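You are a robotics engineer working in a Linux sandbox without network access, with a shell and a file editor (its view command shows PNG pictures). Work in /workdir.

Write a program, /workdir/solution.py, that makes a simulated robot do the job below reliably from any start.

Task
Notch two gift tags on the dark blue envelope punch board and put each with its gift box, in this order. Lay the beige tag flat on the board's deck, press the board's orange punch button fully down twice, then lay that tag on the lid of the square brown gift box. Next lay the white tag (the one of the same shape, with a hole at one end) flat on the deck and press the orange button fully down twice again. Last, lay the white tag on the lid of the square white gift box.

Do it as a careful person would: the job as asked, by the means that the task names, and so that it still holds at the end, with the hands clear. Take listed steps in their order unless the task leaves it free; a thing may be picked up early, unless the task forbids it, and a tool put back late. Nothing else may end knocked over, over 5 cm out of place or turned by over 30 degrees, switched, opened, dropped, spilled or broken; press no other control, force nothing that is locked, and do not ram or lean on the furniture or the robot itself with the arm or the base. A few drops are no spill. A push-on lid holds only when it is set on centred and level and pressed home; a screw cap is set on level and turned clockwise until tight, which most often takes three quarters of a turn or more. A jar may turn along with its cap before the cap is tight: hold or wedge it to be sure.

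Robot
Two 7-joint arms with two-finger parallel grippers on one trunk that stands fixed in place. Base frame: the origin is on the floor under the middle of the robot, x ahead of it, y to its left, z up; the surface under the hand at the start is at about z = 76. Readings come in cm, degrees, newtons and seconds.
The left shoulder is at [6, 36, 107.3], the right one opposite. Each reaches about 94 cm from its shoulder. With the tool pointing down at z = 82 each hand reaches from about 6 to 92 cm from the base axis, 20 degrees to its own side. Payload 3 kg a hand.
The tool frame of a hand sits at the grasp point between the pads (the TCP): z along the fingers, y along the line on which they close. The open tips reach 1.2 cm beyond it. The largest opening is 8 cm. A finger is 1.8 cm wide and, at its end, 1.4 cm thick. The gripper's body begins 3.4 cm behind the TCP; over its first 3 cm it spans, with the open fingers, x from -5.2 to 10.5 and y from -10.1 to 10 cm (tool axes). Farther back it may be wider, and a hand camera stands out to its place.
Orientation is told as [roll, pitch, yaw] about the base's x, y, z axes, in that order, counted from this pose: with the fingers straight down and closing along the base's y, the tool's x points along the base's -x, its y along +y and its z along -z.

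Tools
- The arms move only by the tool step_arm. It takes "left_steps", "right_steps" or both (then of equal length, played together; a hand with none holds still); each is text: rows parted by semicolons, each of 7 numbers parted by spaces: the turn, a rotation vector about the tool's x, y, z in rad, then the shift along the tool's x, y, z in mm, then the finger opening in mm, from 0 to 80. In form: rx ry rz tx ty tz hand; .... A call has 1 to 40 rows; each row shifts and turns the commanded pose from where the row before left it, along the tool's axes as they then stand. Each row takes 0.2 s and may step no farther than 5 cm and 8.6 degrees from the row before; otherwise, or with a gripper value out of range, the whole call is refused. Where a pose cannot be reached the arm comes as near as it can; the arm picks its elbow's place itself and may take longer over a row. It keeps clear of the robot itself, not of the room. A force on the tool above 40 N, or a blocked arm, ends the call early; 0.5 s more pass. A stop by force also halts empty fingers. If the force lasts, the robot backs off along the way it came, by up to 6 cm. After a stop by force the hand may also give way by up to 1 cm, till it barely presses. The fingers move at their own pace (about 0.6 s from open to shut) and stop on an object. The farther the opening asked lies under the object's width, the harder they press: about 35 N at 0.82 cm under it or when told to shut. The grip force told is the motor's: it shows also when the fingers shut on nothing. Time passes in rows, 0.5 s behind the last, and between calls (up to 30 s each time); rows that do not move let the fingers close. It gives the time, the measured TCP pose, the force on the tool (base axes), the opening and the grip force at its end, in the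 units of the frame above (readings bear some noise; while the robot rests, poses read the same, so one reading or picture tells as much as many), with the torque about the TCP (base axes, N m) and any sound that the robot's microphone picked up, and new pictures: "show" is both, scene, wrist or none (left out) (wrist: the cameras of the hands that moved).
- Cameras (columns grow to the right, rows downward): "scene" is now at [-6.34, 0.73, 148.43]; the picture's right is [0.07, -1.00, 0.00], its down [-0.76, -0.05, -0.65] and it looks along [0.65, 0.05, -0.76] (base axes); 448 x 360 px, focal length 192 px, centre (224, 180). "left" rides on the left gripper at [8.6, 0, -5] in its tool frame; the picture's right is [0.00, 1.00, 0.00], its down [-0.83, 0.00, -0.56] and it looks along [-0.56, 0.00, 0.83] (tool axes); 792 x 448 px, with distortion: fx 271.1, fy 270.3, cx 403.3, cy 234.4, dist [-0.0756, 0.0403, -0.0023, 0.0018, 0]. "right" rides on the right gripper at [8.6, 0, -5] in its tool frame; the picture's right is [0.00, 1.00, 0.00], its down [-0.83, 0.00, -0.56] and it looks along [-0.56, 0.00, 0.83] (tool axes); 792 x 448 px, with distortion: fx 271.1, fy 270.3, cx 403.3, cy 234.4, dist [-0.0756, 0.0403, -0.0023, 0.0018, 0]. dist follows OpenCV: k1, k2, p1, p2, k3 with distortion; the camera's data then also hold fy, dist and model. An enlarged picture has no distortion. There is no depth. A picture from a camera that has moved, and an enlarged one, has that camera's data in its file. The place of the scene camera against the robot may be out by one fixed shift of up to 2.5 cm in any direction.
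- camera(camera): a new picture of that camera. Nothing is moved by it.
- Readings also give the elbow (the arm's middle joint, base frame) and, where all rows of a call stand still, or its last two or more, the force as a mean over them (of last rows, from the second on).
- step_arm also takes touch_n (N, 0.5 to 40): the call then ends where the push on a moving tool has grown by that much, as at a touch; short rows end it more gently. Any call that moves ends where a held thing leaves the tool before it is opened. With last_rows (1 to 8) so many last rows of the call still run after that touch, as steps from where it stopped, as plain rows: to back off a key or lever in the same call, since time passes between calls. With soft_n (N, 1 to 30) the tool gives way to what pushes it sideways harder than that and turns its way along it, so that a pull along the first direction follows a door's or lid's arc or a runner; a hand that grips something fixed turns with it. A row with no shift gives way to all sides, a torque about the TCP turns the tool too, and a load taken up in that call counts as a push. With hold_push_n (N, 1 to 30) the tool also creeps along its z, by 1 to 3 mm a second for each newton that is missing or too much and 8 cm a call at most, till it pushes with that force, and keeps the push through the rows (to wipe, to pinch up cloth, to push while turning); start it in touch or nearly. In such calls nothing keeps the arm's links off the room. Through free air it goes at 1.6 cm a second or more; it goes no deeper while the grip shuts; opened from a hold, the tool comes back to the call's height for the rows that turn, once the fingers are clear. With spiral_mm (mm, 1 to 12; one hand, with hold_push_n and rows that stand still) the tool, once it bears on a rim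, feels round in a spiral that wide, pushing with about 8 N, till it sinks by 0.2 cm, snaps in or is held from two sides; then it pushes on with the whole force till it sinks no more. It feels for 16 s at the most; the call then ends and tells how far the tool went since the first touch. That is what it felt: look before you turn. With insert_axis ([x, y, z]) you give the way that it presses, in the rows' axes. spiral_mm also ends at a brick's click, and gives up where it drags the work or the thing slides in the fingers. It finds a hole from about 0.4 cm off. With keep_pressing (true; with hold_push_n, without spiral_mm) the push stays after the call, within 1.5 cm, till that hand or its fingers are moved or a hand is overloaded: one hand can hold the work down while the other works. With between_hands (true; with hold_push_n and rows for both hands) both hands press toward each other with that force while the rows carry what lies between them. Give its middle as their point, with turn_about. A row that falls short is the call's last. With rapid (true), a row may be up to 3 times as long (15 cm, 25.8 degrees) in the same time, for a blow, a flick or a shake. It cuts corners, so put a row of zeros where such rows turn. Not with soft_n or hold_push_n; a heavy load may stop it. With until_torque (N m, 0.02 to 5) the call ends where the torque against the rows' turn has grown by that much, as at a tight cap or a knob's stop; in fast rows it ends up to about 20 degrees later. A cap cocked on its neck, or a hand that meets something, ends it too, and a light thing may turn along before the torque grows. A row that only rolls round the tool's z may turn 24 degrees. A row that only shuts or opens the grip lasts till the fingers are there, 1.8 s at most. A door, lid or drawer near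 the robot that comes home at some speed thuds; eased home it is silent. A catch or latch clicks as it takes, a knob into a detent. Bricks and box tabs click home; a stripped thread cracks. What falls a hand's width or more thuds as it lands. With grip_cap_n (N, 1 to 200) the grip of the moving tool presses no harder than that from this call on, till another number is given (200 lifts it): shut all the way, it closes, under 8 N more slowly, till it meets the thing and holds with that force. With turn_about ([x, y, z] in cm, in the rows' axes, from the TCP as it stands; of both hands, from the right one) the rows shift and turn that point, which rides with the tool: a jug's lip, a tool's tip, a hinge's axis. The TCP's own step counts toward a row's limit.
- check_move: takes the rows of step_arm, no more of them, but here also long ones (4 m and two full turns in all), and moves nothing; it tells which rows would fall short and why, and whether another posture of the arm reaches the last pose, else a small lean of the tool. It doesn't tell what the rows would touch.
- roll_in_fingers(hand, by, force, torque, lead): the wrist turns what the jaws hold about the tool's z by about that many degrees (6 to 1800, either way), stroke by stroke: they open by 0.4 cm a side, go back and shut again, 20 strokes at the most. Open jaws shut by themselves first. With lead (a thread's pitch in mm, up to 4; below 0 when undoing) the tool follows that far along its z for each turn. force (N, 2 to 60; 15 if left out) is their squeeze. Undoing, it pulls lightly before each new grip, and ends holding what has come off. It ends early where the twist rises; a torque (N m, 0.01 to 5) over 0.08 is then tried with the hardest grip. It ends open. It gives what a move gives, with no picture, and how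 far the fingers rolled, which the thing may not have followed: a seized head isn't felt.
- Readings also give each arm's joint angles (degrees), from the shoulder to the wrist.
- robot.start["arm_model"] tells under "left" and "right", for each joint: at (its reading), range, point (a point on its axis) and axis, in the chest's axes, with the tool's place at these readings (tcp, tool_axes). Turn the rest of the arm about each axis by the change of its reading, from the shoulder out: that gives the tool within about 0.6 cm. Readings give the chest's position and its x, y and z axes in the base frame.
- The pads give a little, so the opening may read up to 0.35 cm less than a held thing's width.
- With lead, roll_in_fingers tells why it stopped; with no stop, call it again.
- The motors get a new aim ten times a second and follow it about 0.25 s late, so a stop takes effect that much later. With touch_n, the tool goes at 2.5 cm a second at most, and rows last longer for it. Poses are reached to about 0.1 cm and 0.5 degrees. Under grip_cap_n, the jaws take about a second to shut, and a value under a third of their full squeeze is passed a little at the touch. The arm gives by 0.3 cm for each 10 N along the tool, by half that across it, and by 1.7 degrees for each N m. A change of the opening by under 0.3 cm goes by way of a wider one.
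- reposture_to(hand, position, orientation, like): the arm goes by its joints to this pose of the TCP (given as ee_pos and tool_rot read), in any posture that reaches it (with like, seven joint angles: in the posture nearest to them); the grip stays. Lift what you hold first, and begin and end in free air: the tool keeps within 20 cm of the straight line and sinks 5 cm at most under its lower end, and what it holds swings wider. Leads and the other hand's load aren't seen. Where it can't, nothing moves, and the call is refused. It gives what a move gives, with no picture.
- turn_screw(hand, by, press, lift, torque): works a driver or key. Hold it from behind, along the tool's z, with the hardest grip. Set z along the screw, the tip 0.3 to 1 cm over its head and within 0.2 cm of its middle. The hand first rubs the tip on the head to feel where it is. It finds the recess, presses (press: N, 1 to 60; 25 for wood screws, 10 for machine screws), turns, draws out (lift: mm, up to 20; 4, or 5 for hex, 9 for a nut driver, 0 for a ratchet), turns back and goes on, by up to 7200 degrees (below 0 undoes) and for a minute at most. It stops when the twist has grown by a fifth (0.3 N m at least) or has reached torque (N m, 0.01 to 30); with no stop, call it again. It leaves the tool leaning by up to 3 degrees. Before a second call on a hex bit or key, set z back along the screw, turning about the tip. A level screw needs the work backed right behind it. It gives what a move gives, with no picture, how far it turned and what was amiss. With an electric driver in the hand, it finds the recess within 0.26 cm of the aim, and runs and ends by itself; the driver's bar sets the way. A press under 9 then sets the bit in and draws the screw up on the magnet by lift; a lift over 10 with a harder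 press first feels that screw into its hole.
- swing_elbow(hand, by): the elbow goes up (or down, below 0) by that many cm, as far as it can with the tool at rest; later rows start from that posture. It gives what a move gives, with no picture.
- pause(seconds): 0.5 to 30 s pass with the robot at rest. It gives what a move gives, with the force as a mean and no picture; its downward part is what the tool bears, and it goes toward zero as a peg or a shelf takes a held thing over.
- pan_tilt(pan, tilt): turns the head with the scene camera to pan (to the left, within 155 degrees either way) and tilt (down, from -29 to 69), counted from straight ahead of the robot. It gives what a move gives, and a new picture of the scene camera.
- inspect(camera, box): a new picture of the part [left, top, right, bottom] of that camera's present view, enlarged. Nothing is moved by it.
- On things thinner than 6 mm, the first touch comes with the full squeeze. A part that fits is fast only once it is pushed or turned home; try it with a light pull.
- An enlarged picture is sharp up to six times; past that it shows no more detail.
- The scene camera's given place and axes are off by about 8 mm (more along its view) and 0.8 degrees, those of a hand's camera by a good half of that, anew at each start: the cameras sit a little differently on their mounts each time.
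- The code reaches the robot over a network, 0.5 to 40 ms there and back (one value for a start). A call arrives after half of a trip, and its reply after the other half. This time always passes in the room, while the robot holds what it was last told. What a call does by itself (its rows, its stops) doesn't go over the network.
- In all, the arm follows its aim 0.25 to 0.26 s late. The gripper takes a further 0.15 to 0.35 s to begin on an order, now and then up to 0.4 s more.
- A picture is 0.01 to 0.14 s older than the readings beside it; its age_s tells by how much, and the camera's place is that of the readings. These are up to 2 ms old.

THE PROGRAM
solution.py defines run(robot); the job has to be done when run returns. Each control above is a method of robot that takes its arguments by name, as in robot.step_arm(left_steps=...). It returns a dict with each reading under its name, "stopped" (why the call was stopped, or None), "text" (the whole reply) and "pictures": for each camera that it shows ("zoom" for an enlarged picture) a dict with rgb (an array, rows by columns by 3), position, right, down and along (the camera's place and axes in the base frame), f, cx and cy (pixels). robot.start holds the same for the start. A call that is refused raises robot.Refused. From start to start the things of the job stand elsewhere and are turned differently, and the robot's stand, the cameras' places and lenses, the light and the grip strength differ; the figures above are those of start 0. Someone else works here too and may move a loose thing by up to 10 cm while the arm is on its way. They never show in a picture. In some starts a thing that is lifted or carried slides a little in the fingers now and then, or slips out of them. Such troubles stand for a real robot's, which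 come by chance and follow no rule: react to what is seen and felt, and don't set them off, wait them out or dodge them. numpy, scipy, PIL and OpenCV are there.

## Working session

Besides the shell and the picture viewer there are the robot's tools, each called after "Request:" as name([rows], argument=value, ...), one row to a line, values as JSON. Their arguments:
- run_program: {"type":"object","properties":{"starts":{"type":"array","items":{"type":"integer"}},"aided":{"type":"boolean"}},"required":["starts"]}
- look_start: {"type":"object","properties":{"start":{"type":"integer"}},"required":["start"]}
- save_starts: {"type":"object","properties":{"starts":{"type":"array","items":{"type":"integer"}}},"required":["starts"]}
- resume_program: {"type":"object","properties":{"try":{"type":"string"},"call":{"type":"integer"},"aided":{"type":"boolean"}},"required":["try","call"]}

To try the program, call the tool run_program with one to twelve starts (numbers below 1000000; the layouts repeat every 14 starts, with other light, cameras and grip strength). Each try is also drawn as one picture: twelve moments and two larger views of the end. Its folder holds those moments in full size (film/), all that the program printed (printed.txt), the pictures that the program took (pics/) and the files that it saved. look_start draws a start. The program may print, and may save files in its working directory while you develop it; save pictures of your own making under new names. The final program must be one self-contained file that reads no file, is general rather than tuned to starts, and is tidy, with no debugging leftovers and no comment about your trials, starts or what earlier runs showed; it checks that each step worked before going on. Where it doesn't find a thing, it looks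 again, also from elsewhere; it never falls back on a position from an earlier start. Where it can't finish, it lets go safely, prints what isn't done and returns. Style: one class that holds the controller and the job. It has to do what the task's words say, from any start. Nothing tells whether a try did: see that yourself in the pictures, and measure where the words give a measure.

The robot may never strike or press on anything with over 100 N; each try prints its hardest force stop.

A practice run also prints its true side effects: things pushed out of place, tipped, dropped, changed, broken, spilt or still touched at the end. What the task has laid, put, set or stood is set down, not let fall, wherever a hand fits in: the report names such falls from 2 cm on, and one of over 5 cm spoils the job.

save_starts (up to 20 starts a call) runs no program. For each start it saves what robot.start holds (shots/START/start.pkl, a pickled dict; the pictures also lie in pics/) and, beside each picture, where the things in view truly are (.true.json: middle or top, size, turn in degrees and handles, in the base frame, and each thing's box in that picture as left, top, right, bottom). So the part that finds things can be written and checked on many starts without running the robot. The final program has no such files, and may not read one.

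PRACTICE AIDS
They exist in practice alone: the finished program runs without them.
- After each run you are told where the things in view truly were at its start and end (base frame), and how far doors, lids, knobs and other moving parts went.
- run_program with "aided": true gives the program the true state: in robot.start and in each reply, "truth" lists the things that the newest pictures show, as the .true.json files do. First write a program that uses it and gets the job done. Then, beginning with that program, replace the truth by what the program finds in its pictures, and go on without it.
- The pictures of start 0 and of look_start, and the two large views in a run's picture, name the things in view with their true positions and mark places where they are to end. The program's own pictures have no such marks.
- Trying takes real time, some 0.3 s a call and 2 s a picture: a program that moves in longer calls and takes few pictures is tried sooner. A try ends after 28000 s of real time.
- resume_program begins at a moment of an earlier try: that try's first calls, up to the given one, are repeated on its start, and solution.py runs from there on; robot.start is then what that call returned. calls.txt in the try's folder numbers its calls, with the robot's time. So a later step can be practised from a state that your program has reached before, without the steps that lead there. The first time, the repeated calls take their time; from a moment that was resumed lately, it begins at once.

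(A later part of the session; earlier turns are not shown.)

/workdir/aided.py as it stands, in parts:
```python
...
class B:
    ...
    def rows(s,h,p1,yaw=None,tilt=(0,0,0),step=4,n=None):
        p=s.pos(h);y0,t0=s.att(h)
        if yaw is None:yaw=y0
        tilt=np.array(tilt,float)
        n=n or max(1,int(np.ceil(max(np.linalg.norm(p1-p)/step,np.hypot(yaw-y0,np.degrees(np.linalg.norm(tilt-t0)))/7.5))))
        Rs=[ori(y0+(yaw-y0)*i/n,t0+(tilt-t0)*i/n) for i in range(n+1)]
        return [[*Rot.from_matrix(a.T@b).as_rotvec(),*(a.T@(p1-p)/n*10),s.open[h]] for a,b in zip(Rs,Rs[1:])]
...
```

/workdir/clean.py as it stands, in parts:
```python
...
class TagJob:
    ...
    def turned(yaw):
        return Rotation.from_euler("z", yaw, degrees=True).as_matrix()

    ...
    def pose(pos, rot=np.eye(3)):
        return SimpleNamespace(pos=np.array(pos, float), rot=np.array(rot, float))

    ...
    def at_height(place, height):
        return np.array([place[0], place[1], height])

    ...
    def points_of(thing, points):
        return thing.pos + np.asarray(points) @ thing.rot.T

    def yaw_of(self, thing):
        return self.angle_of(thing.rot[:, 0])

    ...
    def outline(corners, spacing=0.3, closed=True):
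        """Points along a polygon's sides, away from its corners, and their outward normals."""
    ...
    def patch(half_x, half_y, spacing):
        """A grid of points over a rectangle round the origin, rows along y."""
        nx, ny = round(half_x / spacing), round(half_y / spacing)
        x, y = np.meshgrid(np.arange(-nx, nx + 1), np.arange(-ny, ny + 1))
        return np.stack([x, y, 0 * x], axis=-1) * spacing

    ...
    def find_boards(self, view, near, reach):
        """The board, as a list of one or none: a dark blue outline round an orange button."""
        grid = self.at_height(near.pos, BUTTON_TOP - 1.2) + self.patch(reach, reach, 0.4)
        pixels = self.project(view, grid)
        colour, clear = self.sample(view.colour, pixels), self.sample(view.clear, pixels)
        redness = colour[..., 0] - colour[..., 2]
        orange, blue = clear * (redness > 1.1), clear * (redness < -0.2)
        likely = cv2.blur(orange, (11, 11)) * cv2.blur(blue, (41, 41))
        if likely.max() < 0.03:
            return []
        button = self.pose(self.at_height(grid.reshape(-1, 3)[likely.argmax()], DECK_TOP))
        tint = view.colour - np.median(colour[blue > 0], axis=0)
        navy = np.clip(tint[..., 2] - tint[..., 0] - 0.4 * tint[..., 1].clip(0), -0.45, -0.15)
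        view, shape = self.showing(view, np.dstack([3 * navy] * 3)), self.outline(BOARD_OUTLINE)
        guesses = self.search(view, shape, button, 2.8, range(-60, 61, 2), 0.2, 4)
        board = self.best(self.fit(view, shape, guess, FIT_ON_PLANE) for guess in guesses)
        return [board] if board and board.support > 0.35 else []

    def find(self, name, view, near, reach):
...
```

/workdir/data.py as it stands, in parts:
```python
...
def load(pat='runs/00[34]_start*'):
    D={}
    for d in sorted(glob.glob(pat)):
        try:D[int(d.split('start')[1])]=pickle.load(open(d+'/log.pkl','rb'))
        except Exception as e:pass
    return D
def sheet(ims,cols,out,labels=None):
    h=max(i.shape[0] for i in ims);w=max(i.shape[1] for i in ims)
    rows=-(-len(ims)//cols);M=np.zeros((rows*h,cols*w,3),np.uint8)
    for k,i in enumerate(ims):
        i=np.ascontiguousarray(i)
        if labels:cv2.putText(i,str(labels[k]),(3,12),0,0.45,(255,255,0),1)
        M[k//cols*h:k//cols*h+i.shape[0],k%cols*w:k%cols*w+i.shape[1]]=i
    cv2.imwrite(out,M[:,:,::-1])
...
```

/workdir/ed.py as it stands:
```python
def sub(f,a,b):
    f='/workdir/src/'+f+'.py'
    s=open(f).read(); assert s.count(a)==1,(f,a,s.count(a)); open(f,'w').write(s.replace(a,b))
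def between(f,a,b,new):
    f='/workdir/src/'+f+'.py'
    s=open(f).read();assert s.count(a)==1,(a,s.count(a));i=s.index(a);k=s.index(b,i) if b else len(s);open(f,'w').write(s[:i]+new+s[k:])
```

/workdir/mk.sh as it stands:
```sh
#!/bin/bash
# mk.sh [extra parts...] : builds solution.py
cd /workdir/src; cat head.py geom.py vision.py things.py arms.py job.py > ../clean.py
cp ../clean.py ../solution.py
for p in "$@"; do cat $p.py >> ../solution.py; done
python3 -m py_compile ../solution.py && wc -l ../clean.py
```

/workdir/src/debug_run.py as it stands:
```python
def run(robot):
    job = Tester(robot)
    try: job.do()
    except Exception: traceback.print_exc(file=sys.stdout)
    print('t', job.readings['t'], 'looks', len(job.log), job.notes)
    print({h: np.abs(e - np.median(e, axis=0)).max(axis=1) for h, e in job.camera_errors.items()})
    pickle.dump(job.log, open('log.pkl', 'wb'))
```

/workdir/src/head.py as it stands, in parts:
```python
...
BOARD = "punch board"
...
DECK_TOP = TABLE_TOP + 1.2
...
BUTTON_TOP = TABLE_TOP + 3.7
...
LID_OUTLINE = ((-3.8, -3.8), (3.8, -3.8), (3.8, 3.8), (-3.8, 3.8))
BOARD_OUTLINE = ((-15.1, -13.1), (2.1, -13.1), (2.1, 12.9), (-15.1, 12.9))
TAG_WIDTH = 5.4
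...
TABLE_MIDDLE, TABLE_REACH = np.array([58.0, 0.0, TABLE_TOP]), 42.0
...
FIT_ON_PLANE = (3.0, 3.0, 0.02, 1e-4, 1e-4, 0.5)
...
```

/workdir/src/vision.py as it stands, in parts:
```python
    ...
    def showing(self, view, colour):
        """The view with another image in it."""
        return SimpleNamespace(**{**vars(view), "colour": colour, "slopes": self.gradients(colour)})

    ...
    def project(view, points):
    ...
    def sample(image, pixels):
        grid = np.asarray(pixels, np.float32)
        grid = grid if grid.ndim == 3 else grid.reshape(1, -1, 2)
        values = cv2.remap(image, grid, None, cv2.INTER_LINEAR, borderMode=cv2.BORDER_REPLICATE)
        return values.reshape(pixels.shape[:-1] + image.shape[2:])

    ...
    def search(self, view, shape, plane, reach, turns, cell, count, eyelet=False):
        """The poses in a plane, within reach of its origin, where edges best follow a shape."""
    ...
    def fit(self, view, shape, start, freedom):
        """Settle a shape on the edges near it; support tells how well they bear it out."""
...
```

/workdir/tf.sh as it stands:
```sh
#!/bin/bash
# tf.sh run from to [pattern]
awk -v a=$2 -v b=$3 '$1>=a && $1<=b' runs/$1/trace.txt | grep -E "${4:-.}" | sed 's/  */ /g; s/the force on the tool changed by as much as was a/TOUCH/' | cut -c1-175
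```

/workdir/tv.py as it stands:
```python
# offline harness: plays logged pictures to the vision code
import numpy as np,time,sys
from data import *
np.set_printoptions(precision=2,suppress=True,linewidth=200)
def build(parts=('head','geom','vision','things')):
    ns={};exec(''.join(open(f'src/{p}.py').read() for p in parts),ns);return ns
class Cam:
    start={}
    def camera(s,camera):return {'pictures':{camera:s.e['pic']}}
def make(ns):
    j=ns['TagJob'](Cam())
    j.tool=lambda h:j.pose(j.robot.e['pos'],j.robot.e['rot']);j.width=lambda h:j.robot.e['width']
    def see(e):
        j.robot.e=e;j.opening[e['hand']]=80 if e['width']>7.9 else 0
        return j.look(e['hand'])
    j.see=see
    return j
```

Request:
run_program(starts=[7,10,11,13], aided=true)

```text
start 7: the program ran to its end; ended at 329 s after 174 calls; force stops 0; side effects: none; picture: runs/016_start7/film.png
truly, at the start (base frame, cm): chipboard tag middle [47.0, -3.1, 76.1], turned 54.0 degrees; punch board deck top [69.0, 0.3, 77.2], turned -90.0 degrees; orange punch button middle [77.5, -1.7, 79.1], slid to -0.0 (shut 0.0, open 0.8); brown gift box lid top [50.0, -14.0, 79.7], turned -90.0 degrees; chipboard tag middle [49.5, 10.6, 76.1], turned -106.0 degrees; white gift box lid top [50.0, -27.0, 79.7], turned -90.0 degrees; gift box lid middle [50.0, -27.0, 78.9], turned -90.0 degrees; gift box middle [50.0, -27.0, 77.7], turned -90.0 degrees; gift box lid middle [50.0, -14.0, 78.9], turned -90.0 degrees; gift box middle [50.0, -14.0, 77.7], turned -90.0 degrees; circle punch lever middle [64.7, -32.6, 80.2], turned to -0.0 degrees (shut 0.0, open 7.0); card square middle [65.4, 33.6, 76.3]; circle punch middle [65.3, -32.5, 77.5], turned -86.0 degrees; craft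 mat middle [73.1, 31.5, 76.1], turned -86.0 degrees; heart punch lever middle [65.4, -43.5, 80.3], turned to -0.0 degrees (shut 0.0, open 7.0); heart punch middle [65.8, -43.5, 77.5], turned -95.0 degrees
truly, at the end (base frame, cm): chipboard tag middle [50.1, -14.0, 79.8], turned 0.0 degrees; punch board deck top [69.0, 0.3, 77.2], turned -90.0 degrees; orange punch button middle [77.4, -1.7, 79.1], slid to -0.0 (shut 0.0, open 0.8); brown gift box lid top [50.0, -14.0, 79.7], turned -90.0 degrees; chipboard tag middle [49.8, -27.0, 79.8], turned 179.0 degrees; white gift box lid top [50.0, -27.0, 79.7], turned -90.0 degrees; gift box lid middle [50.0, -27.0, 78.9], turned -90.0 degrees; gift box middle [50.0, -27.0, 77.7], turned -90.0 degrees; card square middle [45.0, 55.0, 76.0]; circle punch lever middle [64.7, -32.6, 80.2], turned to -0.0 degrees (shut 0.0, open 7.0); gift box lid middle [50.0, -14.0, 78.9], turned -90.0 degrees; heart punch lever middle [65.4, -43.5, 80.3], turned to -0.0 degrees (shut 0.0, open 7.0); gift box middle [50.0, -14.0, 77.7], turned -90.0 degrees; card square middle [65.4, 33.6, 76.3]; circle punch middle [65.3, -32.5, 77.5], turned -86.0 degrees; heart punch middle [65.8, -43.5, 77.5], turned -95.0 degrees
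truly, parts that move: orange punch button slides from 0 (shut) to 8 (open) mm: -0 at the start, -0 to 8 on the way, -0 at the end; circle punch lever turns from 0 (shut) to 7 (open) degrees: -0 at the start, -0 to -0 on the way, -0 at the end; heart punch lever turns from 0 (shut) to 7 (open) degrees: -0 at the start, -0 to -0 on the way, -0 at the end; kitchen scale tare button slides from 0 (shut) to 2 (open) mm: -0 at the start, -0 to -0 on the way, -0 at the end; flower embosser lever turns from 0 (shut) to 7 (open) degrees: -0 at the start, -0 to -0 on the way, -0 at the end
Both tags are notched and lie on their boxes.
t 328.9 looks 39 ['53 no-set_down', '54  the held thing left the tool; t', '161 no-pick_up', '184 no-set_down', '184  the held thing left the tool; t', '277  the held thing left the tool; t', '277 no-sight_lid']
{'left': array([0.13, 0.03, 0.04, 0.02, 0.04, 0.03, 0.05]), 'right': array([0.05, 0.01, 0.04, 0.04, 0.04, 0.03, 0.02, 0.01, 0.04])}

start 10: the program ran to its end; ended at 304 s after 141 calls; force stops 0; side effects: none; picture: runs/016_start10/film.png
truly, at the start (base frame, cm): chipboard tag middle [65.7, 2.6, 76.1], turned -77.0 degrees; punch board deck top [79.0, 0.3, 77.2], turned -90.0 degrees; orange punch button middle [87.5, -1.7, 79.1], slid to -0.0 (shut 0.0, open 0.8); brown gift box lid top [60.0, -14.0, 79.7], turned -90.0 degrees; chipboard tag middle [51.9, 4.7, 76.1], turned -111.0 degrees; white gift box lid top [60.0, -27.0, 79.7], turned -90.0 degrees; gift box lid middle [60.0, -14.0, 78.9], turned -90.0 degrees; gift box lid middle [60.0, -27.0, 78.9], turned -90.0 degrees; gift box middle [60.0, -14.0, 77.7], turned -90.0 degrees; gift box middle [60.0, -27.0, 77.7], turned -90.0 degrees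; card square middle [75.4, 33.5, 76.3]; craft mat middle [83.1, 31.5, 76.1], turned -86.0 degrees; circle punch lever middle [74.7, -32.6, 80.2], turned to -0.0 degrees (shut 0.0, open 7.0); circle punch middle [75.3, -32.5, 77.5], turned -86.0 degrees; card square middle [89.4, 35.1, 76.3]; envelope punch board middle [81.6, -1.8, 77.5], turned -90.0 degrees
truly, at the end (base frame, cm): chipboard tag middle [60.0, -13.8, 79.8], turned 179.0 degrees; punch board deck top [79.0, 0.3, 77.2], turned -90.0 degrees; brown gift box lid top [60.0, -14.0, 79.7], turned -90.0 degrees; chipboard tag middle [60.1, -26.9, 79.8], turned 179.0 degrees; white gift box lid top [60.0, -27.0, 79.7], turned -90.0 degrees; gift box lid middle [60.0, -27.0, 78.9], turned -90.0 degrees; gift box middle [60.0, -27.0, 77.7], turned -90.0 degrees; card square middle [55.0, 55.0, 76.0]; gift box lid middle [60.0, -14.0, 78.9], turned -90.0 degrees; gift box middle [60.0, -14.0, 77.7], turned -90.0 degrees; circle punch lever middle [74.7, -32.6, 80.2], turned to -0.0 degrees (shut 0.0, open 7.0); heart punch lever middle [75.4, -43.5, 80.3], turned to -0.0 degrees (shut 0.0, open 7.0)
truly, parts that move: orange punch button slides from 0 (shut) to 8 (open) mm: -0 at the start, -0 to 8 on the way, -0 at the end; circle punch lever turns from 0 (shut) to 7 (open) degrees: -0 at the start, -0 to -0 on the way, -0 at the end; heart punch lever turns from 0 (shut) to 7 (open) degrees: -0 at the start, -0 to -0 on the way, -0 at the end; flower embosser lever turns from 0 (shut) to 7 (open) degrees: -0 at the start, -0 to -0 on the way, -0 at the end; green ink pad lid turns from 0 (shut) to 180 (open) degrees: -0 at the start, -0 to -0 on the way, -0 at the end
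Both tags are notched and lie on their boxes.
t 303.8 looks 31 ['33 no-find']
{'left': array([0.06, 0.03, 0.02, 0.01, 0.03]), 'right': array([0.01, 0.06, 0.04, 0.01, 0.01, 0.04, 0.02, 0.02, 0.03])}

start 11: the program ran to its end; ended at 288 s after 135 calls; force stops 0; side effects: none; picture: runs/016_start11/film.png
truly, at the start (base frame, cm): chipboard tag middle [54.6, 1.9, 76.1], turned -73.0 degrees; punch board deck top [79.0, 0.3, 77.2], turned -90.0 degrees; orange punch button middle [87.5, -1.7, 79.1], slid to -0.0 (shut 0.0, open 0.8); brown gift box lid top [60.0, -14.0, 79.7], turned -90.0 degrees; chipboard tag middle [46.1, 9.6, 76.1], turned 112.0 degrees; white gift box lid top [60.0, -27.0, 79.7], turned -90.0 degrees; gift box lid middle [60.0, -27.0, 78.9], turned -90.0 degrees; gift box lid middle [60.0, -14.0, 78.9], turned -90.0 degrees; gift box middle [60.0, -27.0, 77.7], turned -90.0 degrees; gift box middle [60.0, -14.0, 77.7], turned -90.0 degrees; circle punch lever middle [74.7, -32.6, 80.2], turned to -0.0 degrees (shut 0.0, open 7.0); circle punch middle [75.4, -32.5, 77.5], turned -86.0 degrees; heart punch lever middle [75.4, -43.4, 80.3], turned to -0.0 degrees (shut 0.0, open 7.0); card square middle [75.4, 33.6, 76.3]; heart punch middle [75.9, -43.5, 77.5], turned -95.0 degrees; scoring tool middle [84.7, -17.9, 76.7], turned 13.0 degrees
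truly, at the end (base frame, cm): chipboard tag middle [60.0, -13.9, 79.8], turned -180.0 degrees; punch board deck top [79.0, 0.3, 77.2], turned -90.0 degrees; orange punch button middle [87.4, -1.7, 79.1], slid to -0.0 (shut 0.0, open 0.8); brown gift box lid top [60.0, -14.0, 79.7], turned -90.0 degrees; chipboard tag middle [59.8, -26.9, 79.8], turned 0.0 degrees; white gift box lid top [60.0, -27.0, 79.7], turned -90.0 degrees; gift box lid middle [60.0, -27.0, 78.9], turned -90.0 degrees; gift box middle [60.0, -27.0, 77.7], turned -90.0 degrees; card square middle [55.0, 55.0, 76.0]; gift box lid middle [60.0, -14.0, 78.9], turned -90.0 degrees; gift box middle [60.0, -14.0, 77.7], turned -90.0 degrees; circle punch lever middle [74.7, -32.6, 80.2], turned to -0.0 degrees (shut 0.0, open 7.0); heart punch lever middle [75.4, -43.4, 80.3], turned to -0.0 degrees (shut 0.0, open 7.0)
truly, parts that move: orange punch button slides from 0 (shut) to 8 (open) mm: -0 at the start, -0 to 8 on the way, -0 at the end; circle punch lever turns from 0 (shut) to 7 (open) degrees: -0 at the start, -0 to -0 on the way, -0 at the end; heart punch lever turns from 0 (shut) to 7 (open) degrees: -0 at the start, -0 to -0 on the way, -0 at the end; flower embosser lever turns from 0 (shut) to 7 (open) degrees: -0 at the start, -0 to -0 on the way, -0 at the end
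Both tags are notched and lie on their boxes.
t 287.7 looks 29 []
{'left': array([0.1 , 0.  , 0.04, 0.01, 0.07]), 'right': array([0.02, 0.04, 0.04, 0.03, 0.03, 0.03, 0.03, 0.04, 0.01])}

start 13: the program ran to its end; ended at 465 s after 217 calls; force stops 0; side effects: none; picture: runs/016_start13/film.png
truly, at the start (base frame, cm): chipboard tag middle [45.4, -4.4, 76.1], turned -115.0 degrees; punch board deck top [74.0, 5.3, 77.2], turned -90.0 degrees; orange punch button middle [82.5, 3.3, 79.1], slid to -0.0 (shut 0.0, open 0.8); brown gift box lid top [55.0, -9.0, 79.7], turned -90.0 degrees; chipboard tag middle [44.0, 18.2, 76.1], turned -90.0 degrees; white gift box lid top [55.0, -22.0, 79.7], turned -90.0 degrees; gift box lid middle [55.0, -22.0, 78.9], turned -90.0 degrees; gift box middle [55.0, -22.0, 77.7], turned -90.0 degrees; card square middle [70.4, 38.5, 76.3]; gift box lid middle [55.0, -9.0, 78.9], turned -90.0 degrees; gift box middle [55.0, -9.0, 77.7], turned -90.0 degrees; craft mat middle [78.1, 36.5, 76.1], turned -86.0 degrees; circle punch lever middle [69.7, -27.6, 80.2], turned to -0.0 degrees (shut 0.0, open 7.0); envelope punch board middle [76.6, 3.2, 77.5], turned -90.0 degrees; card square middle [84.4, 40.1, 76.3]; circle punch middle [70.3, -27.5, 77.5], turned -86.0 degrees
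truly, at the end (base frame, cm): chipboard tag middle [55.1, -9.1, 79.8], turned -180.0 degrees; punch board deck top [74.0, 5.3, 77.2], turned -90.0 degrees; orange punch button middle [82.4, 3.3, 79.1], slid to -0.0 (shut 0.0, open 0.8); brown gift box lid top [55.0, -9.0, 79.7], turned -90.0 degrees; chipboard tag middle [54.9, -22.2, 79.8], turned 180.0 degrees; white gift box lid top [55.0, -22.0, 79.7], turned -90.0 degrees; gift box lid middle [55.0, -22.0, 78.9], turned -90.0 degrees; gift box middle [55.0, -22.0, 77.7], turned -90.0 degrees; card square middle [50.0, 60.0, 76.0]; heart punch lever middle [70.4, -38.5, 80.3], turned to -0.0 degrees (shut 0.0, open 7.0); circle punch lever middle [69.7, -27.6, 80.2], turned to -0.0 degrees (shut 0.0, open 7.0); gift box lid middle [55.0, -9.0, 78.9], turned -90.0 degrees; flower embosser lever middle [71.3, -50.1, 80.8], turned to -0.0 degrees (shut 0.0, open 7.0); card square middle [70.4, 38.5, 76.3]; gift box middle [55.0, -9.0, 77.7], turned -90.0 degrees; heart punch middle [70.8, -38.5, 77.5], turned -95.0 degrees
truly, parts that move: orange punch button slides from 0 (shut) to 8 (open) mm: -0 at the start, -0 to 8 on the way, -0 at the end; circle punch lever turns from 0 (shut) to 7 (open) degrees: -0 at the start, -0 to -0 on the way, -0 at the end; heart punch lever turns from 0 (shut) to 7 (open) degrees: -0 at the start, -0 to -0 on the way, -0 at the end; flower embosser lever turns from 0 (shut) to 7 (open) degrees: -0 at the start, -0 to -0 on the way, -0 at the end; green ink pad lid turns from 0 (shut) to 180 (open) degrees: -0 at the start, -0 to -0 on the way, -0 at the end
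Both tags are notched and lie on their boxes.
t 464.6 looks 47 ['27 no-find', '30 no-find', '45 slide_free', '90  the held thing left the tool; t', '90 no-set_down', '98 slide_free', '128 slide_free', '249 no-sight_lid', '252  the held thing left the tool; t', '252 no-set_down', '315  the held thing left the tool; t', '315 no-set_down', '411  the held thing left the tool; t', '411 no-sight_lid']
{'left': array([0.08, 0.01, 0.01, 0.08, 0.04, 0.03, 0.03, 0.04, 0.05]), 'right': array([0.02, 0.02, 0.02, 0.04, 0.04, 0.01, 0.04, 0.04, 0.01])}
```

```bash
cd /workdir && P="LOOK|find |touch_n|hold_push|=> (way|pick_up|grasp|find)|slide"; ./tf.sh 016_start10 20 60 "$P" | cut -c1-130 | head -20; echo; ./tf.sh 016_start13 20 48 "$P" | cut -c1-130| head -24; echo;  ./tf.sh 016_start13 88 150 "LOOK|hold_push|=> way" | cut -c1-130| head -16
```

```text
 21.4 LOOK 6 [([65.7, 2.6, 76.1], -77.0, 0), ([51.9, 4.7, 76.1], -111.0, 0)]
 21.4 find brown box view <[58. 0. 76.] y0 t0 > 42.00
 21.4 => find [<[ 59.24 -14.18 80.43] y-0 t0 sup0.88 see1.00>]
 27.0 LOOK 7 [([65.7, 2.6, 76.1], -77.0, 0), ([51.9, 4.7, 76.1], -111.0, 0)]
 27.0 find brown box view <[ 59.24 -14.18 80.43] y-0 t0 sup0.88 see1.00> 14.00
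 27.0 => find [<[ 59.9 -13.93 79.87] y-1 t0 sup0.92 see1.00>]
 27.0 find white box view <[58. 0. 76.] y0 t0 > 42.00
 27.0 => find [<[ 58.34 -26.53 81.22] y-0 t0 sup0.78 see1.00>]
 30.0 LOOK 8 [([65.7, 2.6, 76.1], -77.0, 0), ([51.9, 4.7, 76.1], -111.0, 0)]
 30.0 find white box view <[ 58.34 -26.53 81.22] y-0 t0 sup0.78 see1.00> 14.00
 30.0 => find [<[ 59.86 -26.9 80.01] y-1 t0 sup0.92 see1.00>]
 30.0 find punch board view <[58. 0. 76.] y0 t0 > 42.00
 30.0 => find [<[87.31 -2.12 77.2 ] y-1 t0 sup0.65 see0.74>]
 33.4 LOOK 9 [([65.7, 2.6, 76.1], -77.0, 0), ([51.9, 4.7, 76.1], -111.0, 0)]
 33.4 find punch board view <[87.31 -2.12 77.2 ] y-1 t0 sup0.65 see0.74> 14.00
 33.4 => find []
 37.9 LOOK 10 [([65.7, 2.6, 76.1], -77.0, 0), ([51.9, 4.7, 76.1], -111.0, 0)]
 37.9 find punch board view <[58. 0. 76.] y0 t0 > 42.00
 37.9 => find [<[87.29 -2.22 77.2 ] y-1 t0 sup0.66 see0.74>]
 42.0 LOOK 11 [([65.7, 2.6, 76.1], -77.0, 0), ([51.9, 4.7, 76.1], -111.0, 0)]

 24.3 LOOK 7 [([45.4, -4.4, 76.1], -115.0, 0), ([44.0, 18.2, 76.1], -90.0, 0)]
 24.3 find brown box view <[54.52 -9.38 80.22] y-0 t0 sup0.90 see1.00> 14.00
 24.3 => find [<[55.01 -9.12 79.71] y0 t0 sup0.96 see1.00>]
 24.3 find white box view <[58. 0. 76.] y0 t0 > 42.00
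 24.3 => find [<[ 54.3 -22.04 80.57] y0 t0 sup0.90 see1.00>]
 27.1 LOOK 8 [([45.4, -4.4, 76.1], -115.0, 0), ([44.0, 18.2, 76.1], -90.0, 0)]
 27.1 find white box view <[ 54.3 -22.04 80.57] y0 t0 sup0.90 see1.00> 14.00
 27.1 => find [<[ 54.89 -22.14 79.89] y0 t0 sup0.93 see1.00>]
 27.1 find punch board view <[58. 0. 76.] y0 t0 > 42.00
 27.1 => find []
 29.6 LOOK 9 [([45.4, -4.4, 76.1], -115.0, 0), ([44.0, 18.2, 76.1], -90.0, 0)]
 29.6 find punch board view <[58. 0. 76.] y0 t0 > 42.00
 29.6 => find []
 33.8 LOOK 10 [([45.4, -4.4, 76.1], -115.0, 0), ([44.0, 18.2, 76.1], -90.0, 0)]
 33.8 find punch board view <[58. 0. 76.] y0 t0 > 42.00
 33.8 => find [<[81.2 3.71 77.2 ] y0 t0 sup0.85 see0.79>]
 37.3 LOOK 11 [([45.4, -4.4, 76.1], -115.0, 0), ([44.0, 18.2, 76.1], -90.0, 0)]
 37.3 find punch board view <[81.2 3.71 77.2 ] y0 t0 sup0.85 see0.79> 14.00
 37.3 => find [<[82.11 3.67 77.23] y0 t0 sup0.72 see0.99>]
 44.7 LOOK 12 [([45.4, -4.4, 76.1], -115.0, 0), ([44.0, 18.2, 76.1], -90.0, 0)]
 44.7 find beige tag view <[45.27 -4.82 76.52] y-114 t0 sup0.96 see1.00 eye0.35> 14.00
 44.7 => find [<[45.48 -4.43 76.19] y-114 t0 sup0.98 see1.00 eye0.80>]
 44.7 slide_free beige tag
 44.7 => way_to_open_ground [-4. 0. 0.]

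 98.3 LOOK 15 [([65.1, 4.4, 76.7], -90.0, 14), ([44.0, 18.2, 76.1], -90.0, 0)]
 98.3 => way_to_open_ground [-6. 0. 0.]
 120.4 . l 39 [62.2, 4.63, 77.57] [0.1, 0.0, -0.4] F [-0.4, 1.1, 2.3] w 0.02 [ -4 104 4 34 26] {'hold_push_n': 2} 
 125.0 LOOK 16 [([63.4, 4.3, 76.3], -89.0, 4), ([44.0, 18.2, 76.1], -90.0, 0)]
 128.2 LOOK 17 [([63.4, 4.3, 76.3], -89.0, 4), ([44.0, 18.2, 76.1], -90.0, 0)]
 128.2 => way_to_open_ground [-4. 0. 0.]
 146.0 . l 24 [59.37, 4.69, 77.39] [0.0, 0.1, -121.2] F [1.6, 0.0, 2.5] w 0.01 [ 13 110 -15 32 -81] {'hold_push_n': 4} 
```

```bash
cd /workdir && python3 - <<'EOF'
from tv import *
ims=[];lab=[]
for run,i in (('016_start10',9),('016_start10',11),('016_start13',9),('016_start13',11)):
    L=pickle.load(open(f'runs/{run}/log.pkl','rb'));ims.append(np.clip(L[i]['pic']['rgb'][::-1,::-1]*1.0,0,255).astype(np.uint8));lab.append(f'{run} {i}')
sheet(ims,2,'v/a.png',lab)
EOF
./tf.sh 016_start10 42 60 "=> find" | head -5
```

```text
 42.0 => find [<[87.48 -2.02 77.23] y-1 t0 sup0.55 see1.00>]
 50.4 => find [<[65.65 2.73 76.14] y-77 t1 sup0.97 see1.00 eye0.43>]
```

View /workdir/v/a.png

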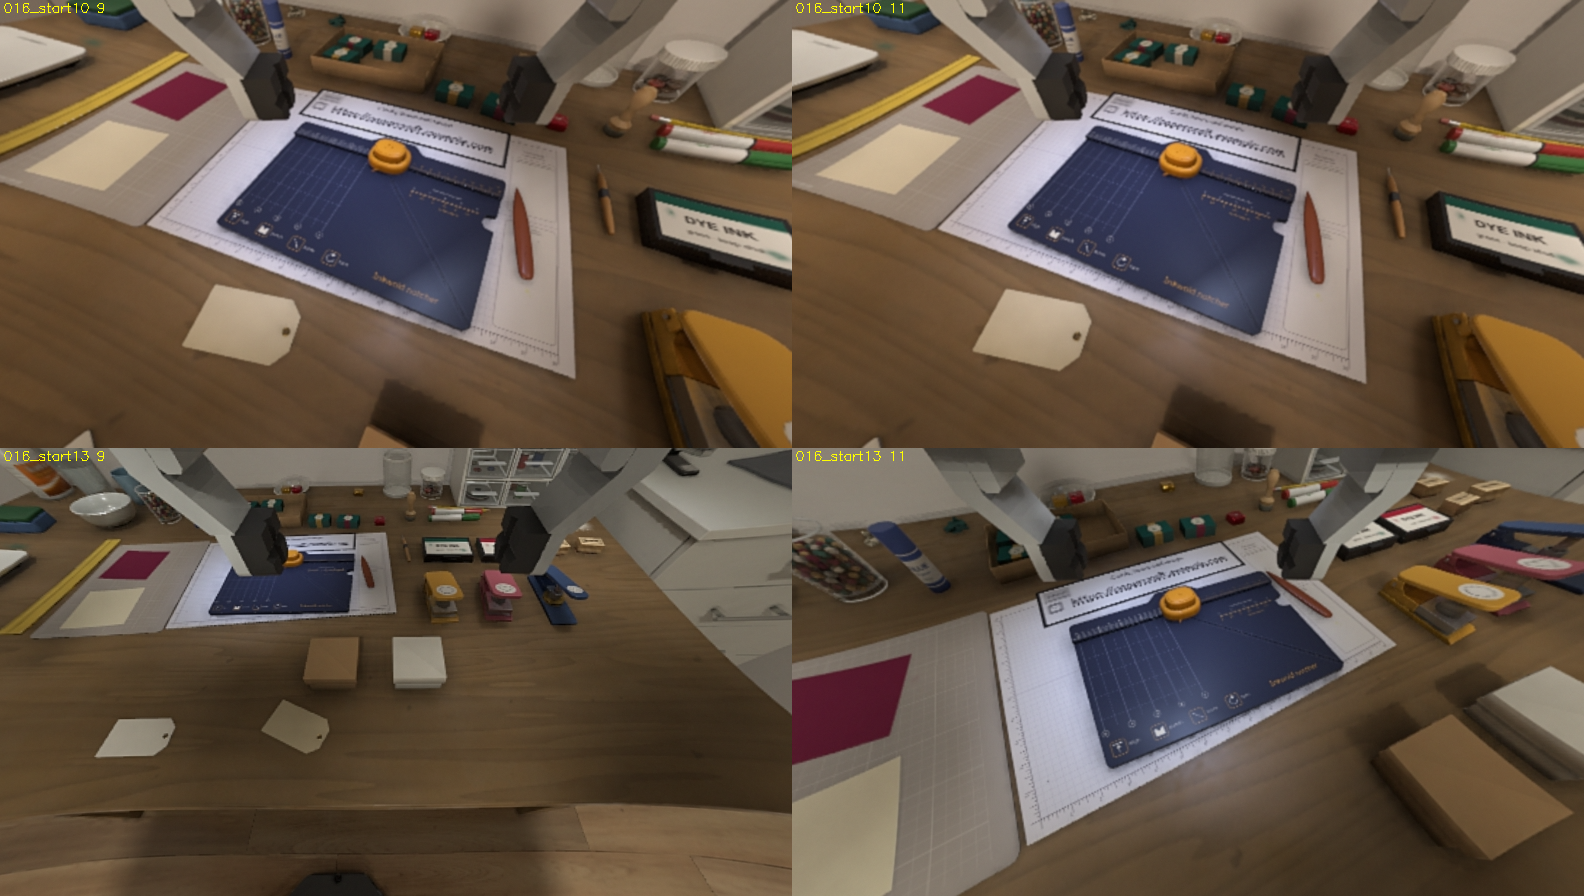

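```bash
cd /workdir && cat > t22.py <<'EOF'
from tv import *
ns=build();j=make(ns);globals().update({k:v for k,v in ns.items() if k.isupper()})
ims=[]
for run,i in (('016_start10',9),('016_start10',11)):
    e=pickle.load(open(f'runs/{run}/log.pkl','rb'))[i]
    j.camera_errors={h:[e["cal"].get(h,np.zeros(3))]*9 for h in ("left","right")};j.known=e['known'];view=j.see(e);near=e['known'][BOARD];reach=14
    grid = j.at_height(near.pos, BUTTON_TOP - 1.2) + j.patch(reach, reach, 0.4)
    pixels = j.project(view, grid)
    colour, clear = j.sample(view.colour, pixels), j.sample(view.clear, pixels)
    redness = colour[..., 0] - colour[..., 2]
    orange, blue = clear * (redness > 1.1), clear * (redness < -0.2)
    likely = cv2.blur(orange, (11, 11)) * cv2.blur(blue, (41, 41))
    button = j.pose(j.at_height(grid.reshape(-1, 3)[likely.argmax()], DECK_TOP))
    print(likely.max(),button.pos,np.median(colour[blue > 0], axis=0))
    tint = view.colour - np.median(colour[blue > 0], axis=0)
    navy = np.clip(tint[..., 2] - tint[..., 0] - 0.4 * tint[..., 1].clip(0), -0.45, -0.15)
    v, shape = j.showing(view, np.dstack([3 * navy] * 3)), j.outline(BOARD_OUTLINE)
    im=np.dstack([((navy+.45)/.3*255).astype(np.uint8)]*3).copy()
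    for g in j.search(v, shape, button, 2.8, range(-60, 61, 2), 0.2, 4):
        b=j.fit(v, shape, g, FIT_ON_PLANE);print('  ',g.pos,j.yaw_of(g),b.pos,j.yaw_of(b),b.support)
    for p in j.project(v,j.points_of(j.pose((87.45,-1.7,77.2)),shape[0])): cv2.circle(im,tuple(p.round().astype(int)),0,(255,0,0))
    ims.append(im[::-1,::-1].copy())
sheet(ims,2,'v/a.png',['a','b'])
EOF
python3 t22.py
```

```text
0.42536664 [87.31 -2.12 77.2 ] [4.09 4.15 4.5 ]
   [87.91 -1.92 77.2 ] -2.0 [87.87 -1.96 77.21] -2.7219707649395977 0.29062104386592147
   [87.71 -3.52 77.2 ] 0.0 [87.59 -3.52 77.2 ] -0.6463656560161142 0.2854240308774188
   [85.71 -1.72 77.2 ] -2.0 [85.73 -1.55 77.2 ] -1.8057465181015504 0.34771279683091555
   [87.71 -4.92 77.2 ] 0.0 [87.57 -4.66 77.2 ] -0.612794028956471 0.26823549370709476
0.41274133 [86.91 -2.12 77.2 ] [4.13 4.18 4.53]
   [87.51 -1.92 77.2 ] 0.0 [87.48 -2.02 77.23] -0.6559747250266978 0.5485924602119903
   [85.31 -1.92 77.2 ] -2.0 [85.4  -1.93 77.21] -1.773370374040376 0.3771699590205963
   [87.51 -3.72 77.2 ] 0.0 [87.47 -3.73 77.21] -0.6156100688519356 0.33493058738144277
   [89.51 -2.12 77.2 ] -2.0 [89.47 -2.16 77.21] -2.2632515652401923 0.24339038072899744
```

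View /workdir/v/a.png

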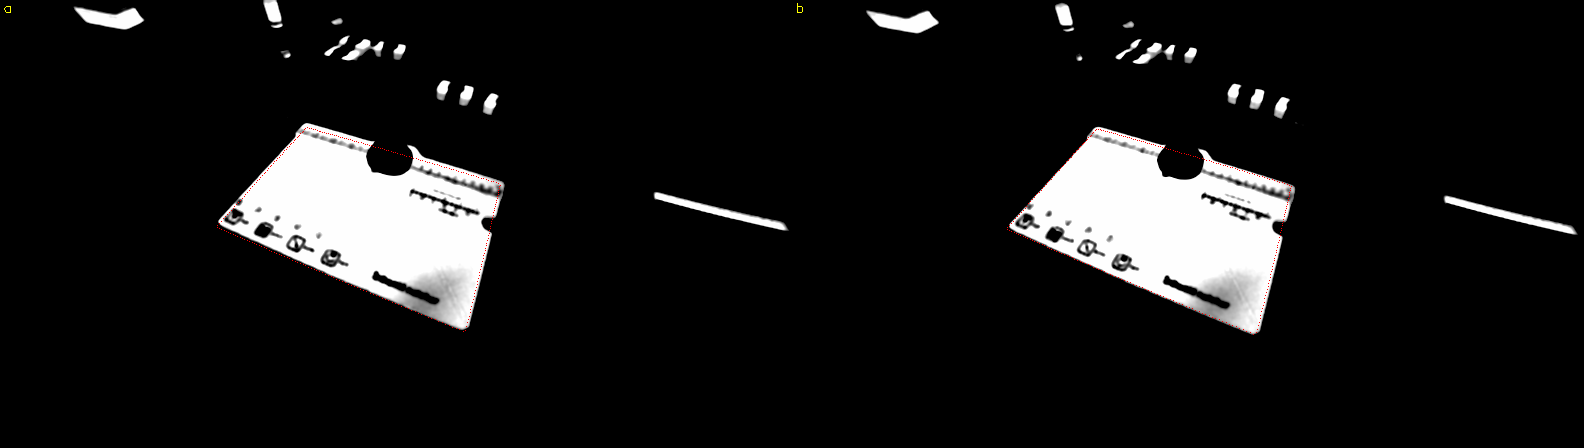

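```bash
cd /workdir && ls runs | tr '\n' ' '; cat > mkboard.py <<'EOF'
import pickle,glob,numpy as np,os
out=[]
for f in sorted(glob.glob('runs/*/log.pkl')):
    run=f.split('/')[1]
    L=pickle.load(open(f,'rb'))
    if not L or 'cal' not in L[0]: continue
    n=0
    for i,e in enumerate(L):
        if e.get('name')!='look' or e['width']<7.9 or e['hand'] not in e['cal']: continue
        deck=[t for t in e['truth'] if t['name']=='punch board deck']
        if not deck: continue
        close=abs(e['pos'][2]-95.7)<0.4; over=abs(e['pos'][2]-108)<0.4
        if not(close or over): continue
        if run=='015_start7' and e['hand']=='right': e['cal']['right']=np.array([0.16,-0.42,0.47])
        d=np.array(deck[0].get('top',deck[0].get('centre')))
        out.append(dict(run=run,i=i,close=close,deck=d,yaw=deck[0]['yaw']+90,**{k:e[k] for k in('hand','pic','pos','rot','width','cal')}))
pickle.dump(out,open('board.pkl','wb'))
print(len(out),sum(e['close'] for e in out),len({e['run'] for e in out}))
print([t for t in L[8]['truth'] if 'punch b' in t['name']])
EOF
python3 mkboard.py
```

```text
002_start0 003_start1 003_start10 003_start2 004_start11 004_start12 004_start13 004_start3 004_start4 004_start5 004_start6 004_start7 004_start8 004_start9 005_start0 005_start10 006_start10 007_start0 007_start1 007_start2 008_start0 008_start1 009_start0 009_start4 010_start0 010_start4 011_start0 012_start0 012_start5 013_start0 013_start5 014_start0 014_start5 015_start1 015_start2 015_start3 015_start4 015_start6 015_start7 016_start10 016_start11 016_start13 016_start7 107 51 28
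[{'name': 'punch board deck', 'top': [69.0, 0.3, 77.2], 'size': [22.0, 12.4], 'yaw': -90.0}, {'name': 'orange punch button', 'centre': [77.5, -1.7, 79.1], 'moves': 'slides', 'axis': [0.0, 0.0, -1.0], 'now': -0.0, 'shut_open': [0.0, 0.8]}]
```

```bash
cd /workdir && cat > t23.py <<'EOF'
from tv import *
ns=build();j=make(ns);globals().update({k:v for k,v in ns.items() if k.isupper()})
D=pickle.load(open('board.pkl','rb'));R={True:[],False:[]}
for e in D:
    j.camera_errors={h:[e["cal"].get(h,np.zeros(3))]*9 for h in ("left","right")};v=j.see(e)
    true=e['deck']+(8.45,-2.0,0)
    f=j.find_boards(v,j.pose(true+(0.5,.3,0)),14) if e['close'] else j.find_boards(v,j.pose(TABLE_MIDDLE),TABLE_REACH)
    if not f: print('miss',e['run'],e['i'],e['close'],e['hand']);continue
    b=f[0];r=(*(b.pos-true)[:2],j.yaw_of(b)-e['yaw'],b.support);R[e['close']].append(r)
    if np.hypot(*r[:2])>(0.55 if e['close'] else 1.6) or b.support<0.45: print(e['run'],e['i'],e['close'],e['hand'],np.array(r))
for k,r in R.items():
    r=np.array(r);print('close' if k else 'far',len(r),'mean',r.mean(0),'sd',r.std(0),'max',abs(r).max(0),'minsup %.2f'%r[:,3].min())
EOF
python3 t23.py; cat > /tmp/e.py <<'EOF'
import sys; sys.path.insert(0,'/workdir')
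from ed import *
sub('things','''        view, shape = self.showing(view, np.dstack([3 * navy] * 3))''','''        print_size = 1.8 * view.focal[0] / np.linalg.norm(button.pos - view.origin)
        disc = cv2.getStructuringElement(cv2.MORPH_ELLIPSE, (int(print_size) | 1,) * 2)
        navy = cv2.morphologyEx(navy, cv2.MORPH_CLOSE, disc)
        view, shape = self.showing(view, np.dstack([3 * navy] * 3))''')
EOF
python3 /tmp/e.py; echo; python3 t23.py
```

```text
005_start10 3 True right [-1.87  0.01 -1.75  0.35]
006_start10 3 True right [-1.83 -0.01 -1.75  0.36]
miss 016_start13 6 False right
miss 016_start13 9 False right
016_start13 37 True left [-0.4   0.39  0.37  0.77]
close 51 mean [-0.17 -0.13 -0.28  0.53] sd [0.36 0.21 0.49 0.09] max [1.87 0.39 1.75 0.77] minsup 0.35
far 54 mean [-0.62 -0.12 -0.    0.71] sd [0.27 0.32 0.5  0.08] max [1.25 0.58 1.36 0.86] minsup 0.48

005_start10 3 True right [ 0.09 -0.34 -0.74  0.45]
006_start10 3 True right [ 0.12 -0.4  -0.75  0.45]
006_start10 7 True right [ 0.   -0.38 -0.98  0.44]
006_start10 16 True right [-0.03 -0.35 -0.65  0.45]
008_start0 3 True right [-0.03 -0.32 -0.68  0.45]
010_start4 3 True right [-0.04 -0.17  0.17  0.45]
015_start3 10 True right [-0.07 -0.17  0.06  0.44]
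015_start4 9 True right [-0.03 -0.11  0.25  0.45]
015_start4 18 True right [-0.07 -0.2   0.1   0.45]
016_start10 9 True right [ 0.16 -0.34 -0.7   0.45]
016_start10 15 True right [ 0.04 -0.31 -0.65  0.45]
016_start10 24 True right [-0.09 -0.32 -0.58  0.45]
miss 016_start13 6 False right
miss 016_start13 9 False right
016_start13 37 True left [-0.4   0.39  0.37  0.77]
close 51 mean [-0.1  -0.16 -0.25  0.52] sd [0.13 0.21 0.4  0.09] max [0.4  0.4  0.98 0.77] minsup 0.44
far 54 mean [-0.61 -0.1   0.05  0.71] sd [0.28 0.32 0.58 0.08] max [1.25 0.58 2.2  0.86] minsup 0.49
```

```bash
cd /workdir && cat > t24.py <<'EOF'
from tv import *
ns=build();j=make(ns);globals().update({k:v for k,v in ns.items() if k.isupper()})
D=pickle.load(open('board.pkl','rb'));rows={}
of=j.fit
def fit(view,shape,g,fr): j.nv=view; return of(view,shape,g,fr)
j.fit=fit
P,N=j.outline(BOARD_OUTLINE)
for e in D:
    j.camera_errors={h:[e["cal"].get(h,np.zeros(3))]*9 for h in ("left","right")};v=j.see(e)
    true=j.pose(e['deck']+(8.45,-2.0,0),j.turned(e['yaw']))
    f=j.find_boards(v,true,14)
    if not f or not e['close']: continue
    v=j.nv
    off=np.arange(-1.5,2.5,0.05)
    pts=j.points_of(true,P[:,None]+off[:,None]*N[:,None])
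    val=j.sample(v.colour,j.project(v,pts))[...,0]/3
    edge=off[0]+0.05*((val+.45)/.3).sum(1)
    for n,name in (((0,-1),'right'),((1,0),'far'),((0,1),'left'),((-1,0),'near')):
        m=(np.abs(N[:,:2]-n).sum(1)<.1)
        s=(v.origin-j.points_of(true,P[m]).mean(0));slope=(s[:2]@n)/s[2]
        rows.setdefault(name,[]).append((slope,np.median(edge[m]),e['hand']=='left'))
for k,r in rows.items():
    r=np.array(r,float)
    for l in (0,1):
        q=r[r[:,2]==l];print(k,'L' if l else 'R',len(q),'slope %.2f..%.2f'%(q[:,0].min(),q[:,0].max()),'edge %.2f +- %.2f'%(q[:,1].mean(),q[:,1].std()))
EOF
python3 t24.py
```

```text
right R 44 slope -0.19..-0.12 edge 0.14 +- 0.10
right L 7 slope -0.95..-0.91 edge -0.01 +- 0.13
far R 44 slope -1.08..-0.94 edge 0.24 +- 0.18
far L 7 slope -1.02..-0.96 edge -0.06 +- 0.15
left R 44 slope -1.02..-0.92 edge 0.23 +- 0.15
left L 7 slope -0.21..-0.13 edge 0.32 +- 0.05
near R 44 slope 0.21..0.34 edge 0.04 +- 0.15
near L 7 slope 0.22..0.30 edge 0.10 +- 0.27
```

```bash
cd /workdir && python3 - <<'EOF'
from ed import *
sub('head','BOARD_OUTLINE = ((-15.1, -13.1), (2.1, -13.1), (2.1, 12.9), (-15.1, 12.9))','BOARD_OUTLINE = ((-15.2, -13.25), (2.3, -13.25), (2.3, 13.15), (-15.2, 13.15))')
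EOF
python3 t23.py
```

```text
miss 016_start13 6 False right
miss 016_start13 9 False right
close 51 mean [-0.   -0.07 -0.27  0.81] sd [0.14 0.12 0.41 0.03] max [0.33 0.26 0.99 0.84] minsup 0.72
far 54 mean [-0.51 -0.1   0.08  0.79] sd [0.28 0.24 0.5  0.05] max [1.17 0.48 1.44 0.86] minsup 0.63
```

```bash
cd /workdir && python3 - <<'EOF'
from ed import *
sub('things','board.support > 0.35','board.support > 0.5')
sub('debug_run',"    print({h: np.abs(e - np.median(e, axis=0)).max(axis=1) for h, e in job.camera_errors.items()})\n","    print('cal', [(len(e), round(float(np.abs(e - np.median(e, axis=0)).max()), 2)) for e in job.camera_errors.values() if e])\n")
EOF
cat > margins.py <<'EOF'
# margins.py run... : weakest accepted fits and largest errors, from trace and log
import sys,re,pickle,numpy as np
for run in sys.argv[1:]:
    L=pickle.load(open(f'runs/{run}/log.pkl','rb'));look=None;name=None;st={};miss=[]
    for l in open(f'runs/{run}/trace.txt'):
        m=re.search(r'LOOK (\d+)',l)
        if m: look=int(m[1])
        m=re.search(r'^\s*\S+\s+find (\w+ \w+) view .* (\d+)\.00$',l)
        if m: name,reach=m[1],int(m[2])
        if 'find_lid_under view' in l: name,reach='under',14
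        m=re.search(r'=> find(_lid_under)? (\[\]|\[?<\[([^\]]*)\].*?sup(\S+) see(\d\.\d+))',l)
        if not m: continue
        if m[2]=='[]': miss.append((name[:7],look,reach));continue
        if reach!=14: continue
        p=np.array(m[3].split(),float)
        T=[t.get('top',t.get('centre')) for t in L[look]['truth'] if t['name'] in('chipboard tag','orange punch button','brown gift box lid top','brown gift box lid','white gift box lid','gift box lid')]
        err=min([np.hypot(*(p-t)[:2]) for t in T] or [0])
        st.setdefault(name,[]).append((float(m[4]),err,look))
    print(run,' '.join('%s %.2f/%.1f'%(k[:7],min(a[0] for a in v),max(a[1] for a in v)) for k,v in st.items()),miss)
EOF
python3 margins.py 016_start{7,10,11,13}; ./mk.sh debug debug_run
```

```text
016_start7 brown b 0.95/0.2 white b 0.90/0.3 punch b 0.50/0.2 beige t 0.94/0.3 under 0.69/0.4 white t 0.55/0.4 []
016_start10 brown b 0.92/0.1 white b 0.92/0.2 punch b 0.35/2.0 beige t 0.96/0.2 under 0.72/0.5 white t 0.56/0.2 [('punch b', 9, 14)]
016_start11 brown b 0.96/0.1 white b 0.94/0.2 punch b 0.47/0.3 beige t 0.96/0.2 under 0.81/0.3 white t 0.59/0.2 []
016_start13 brown b 0.95/0.1 white b 0.93/0.2 punch b 0.72/0.6 beige t 0.91/0.3 under 0.72/0.5 white t 0.63/0.3 [('punch b', 8, 42), ('punch b', 9, 42)]
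1080 ../clean.py
```

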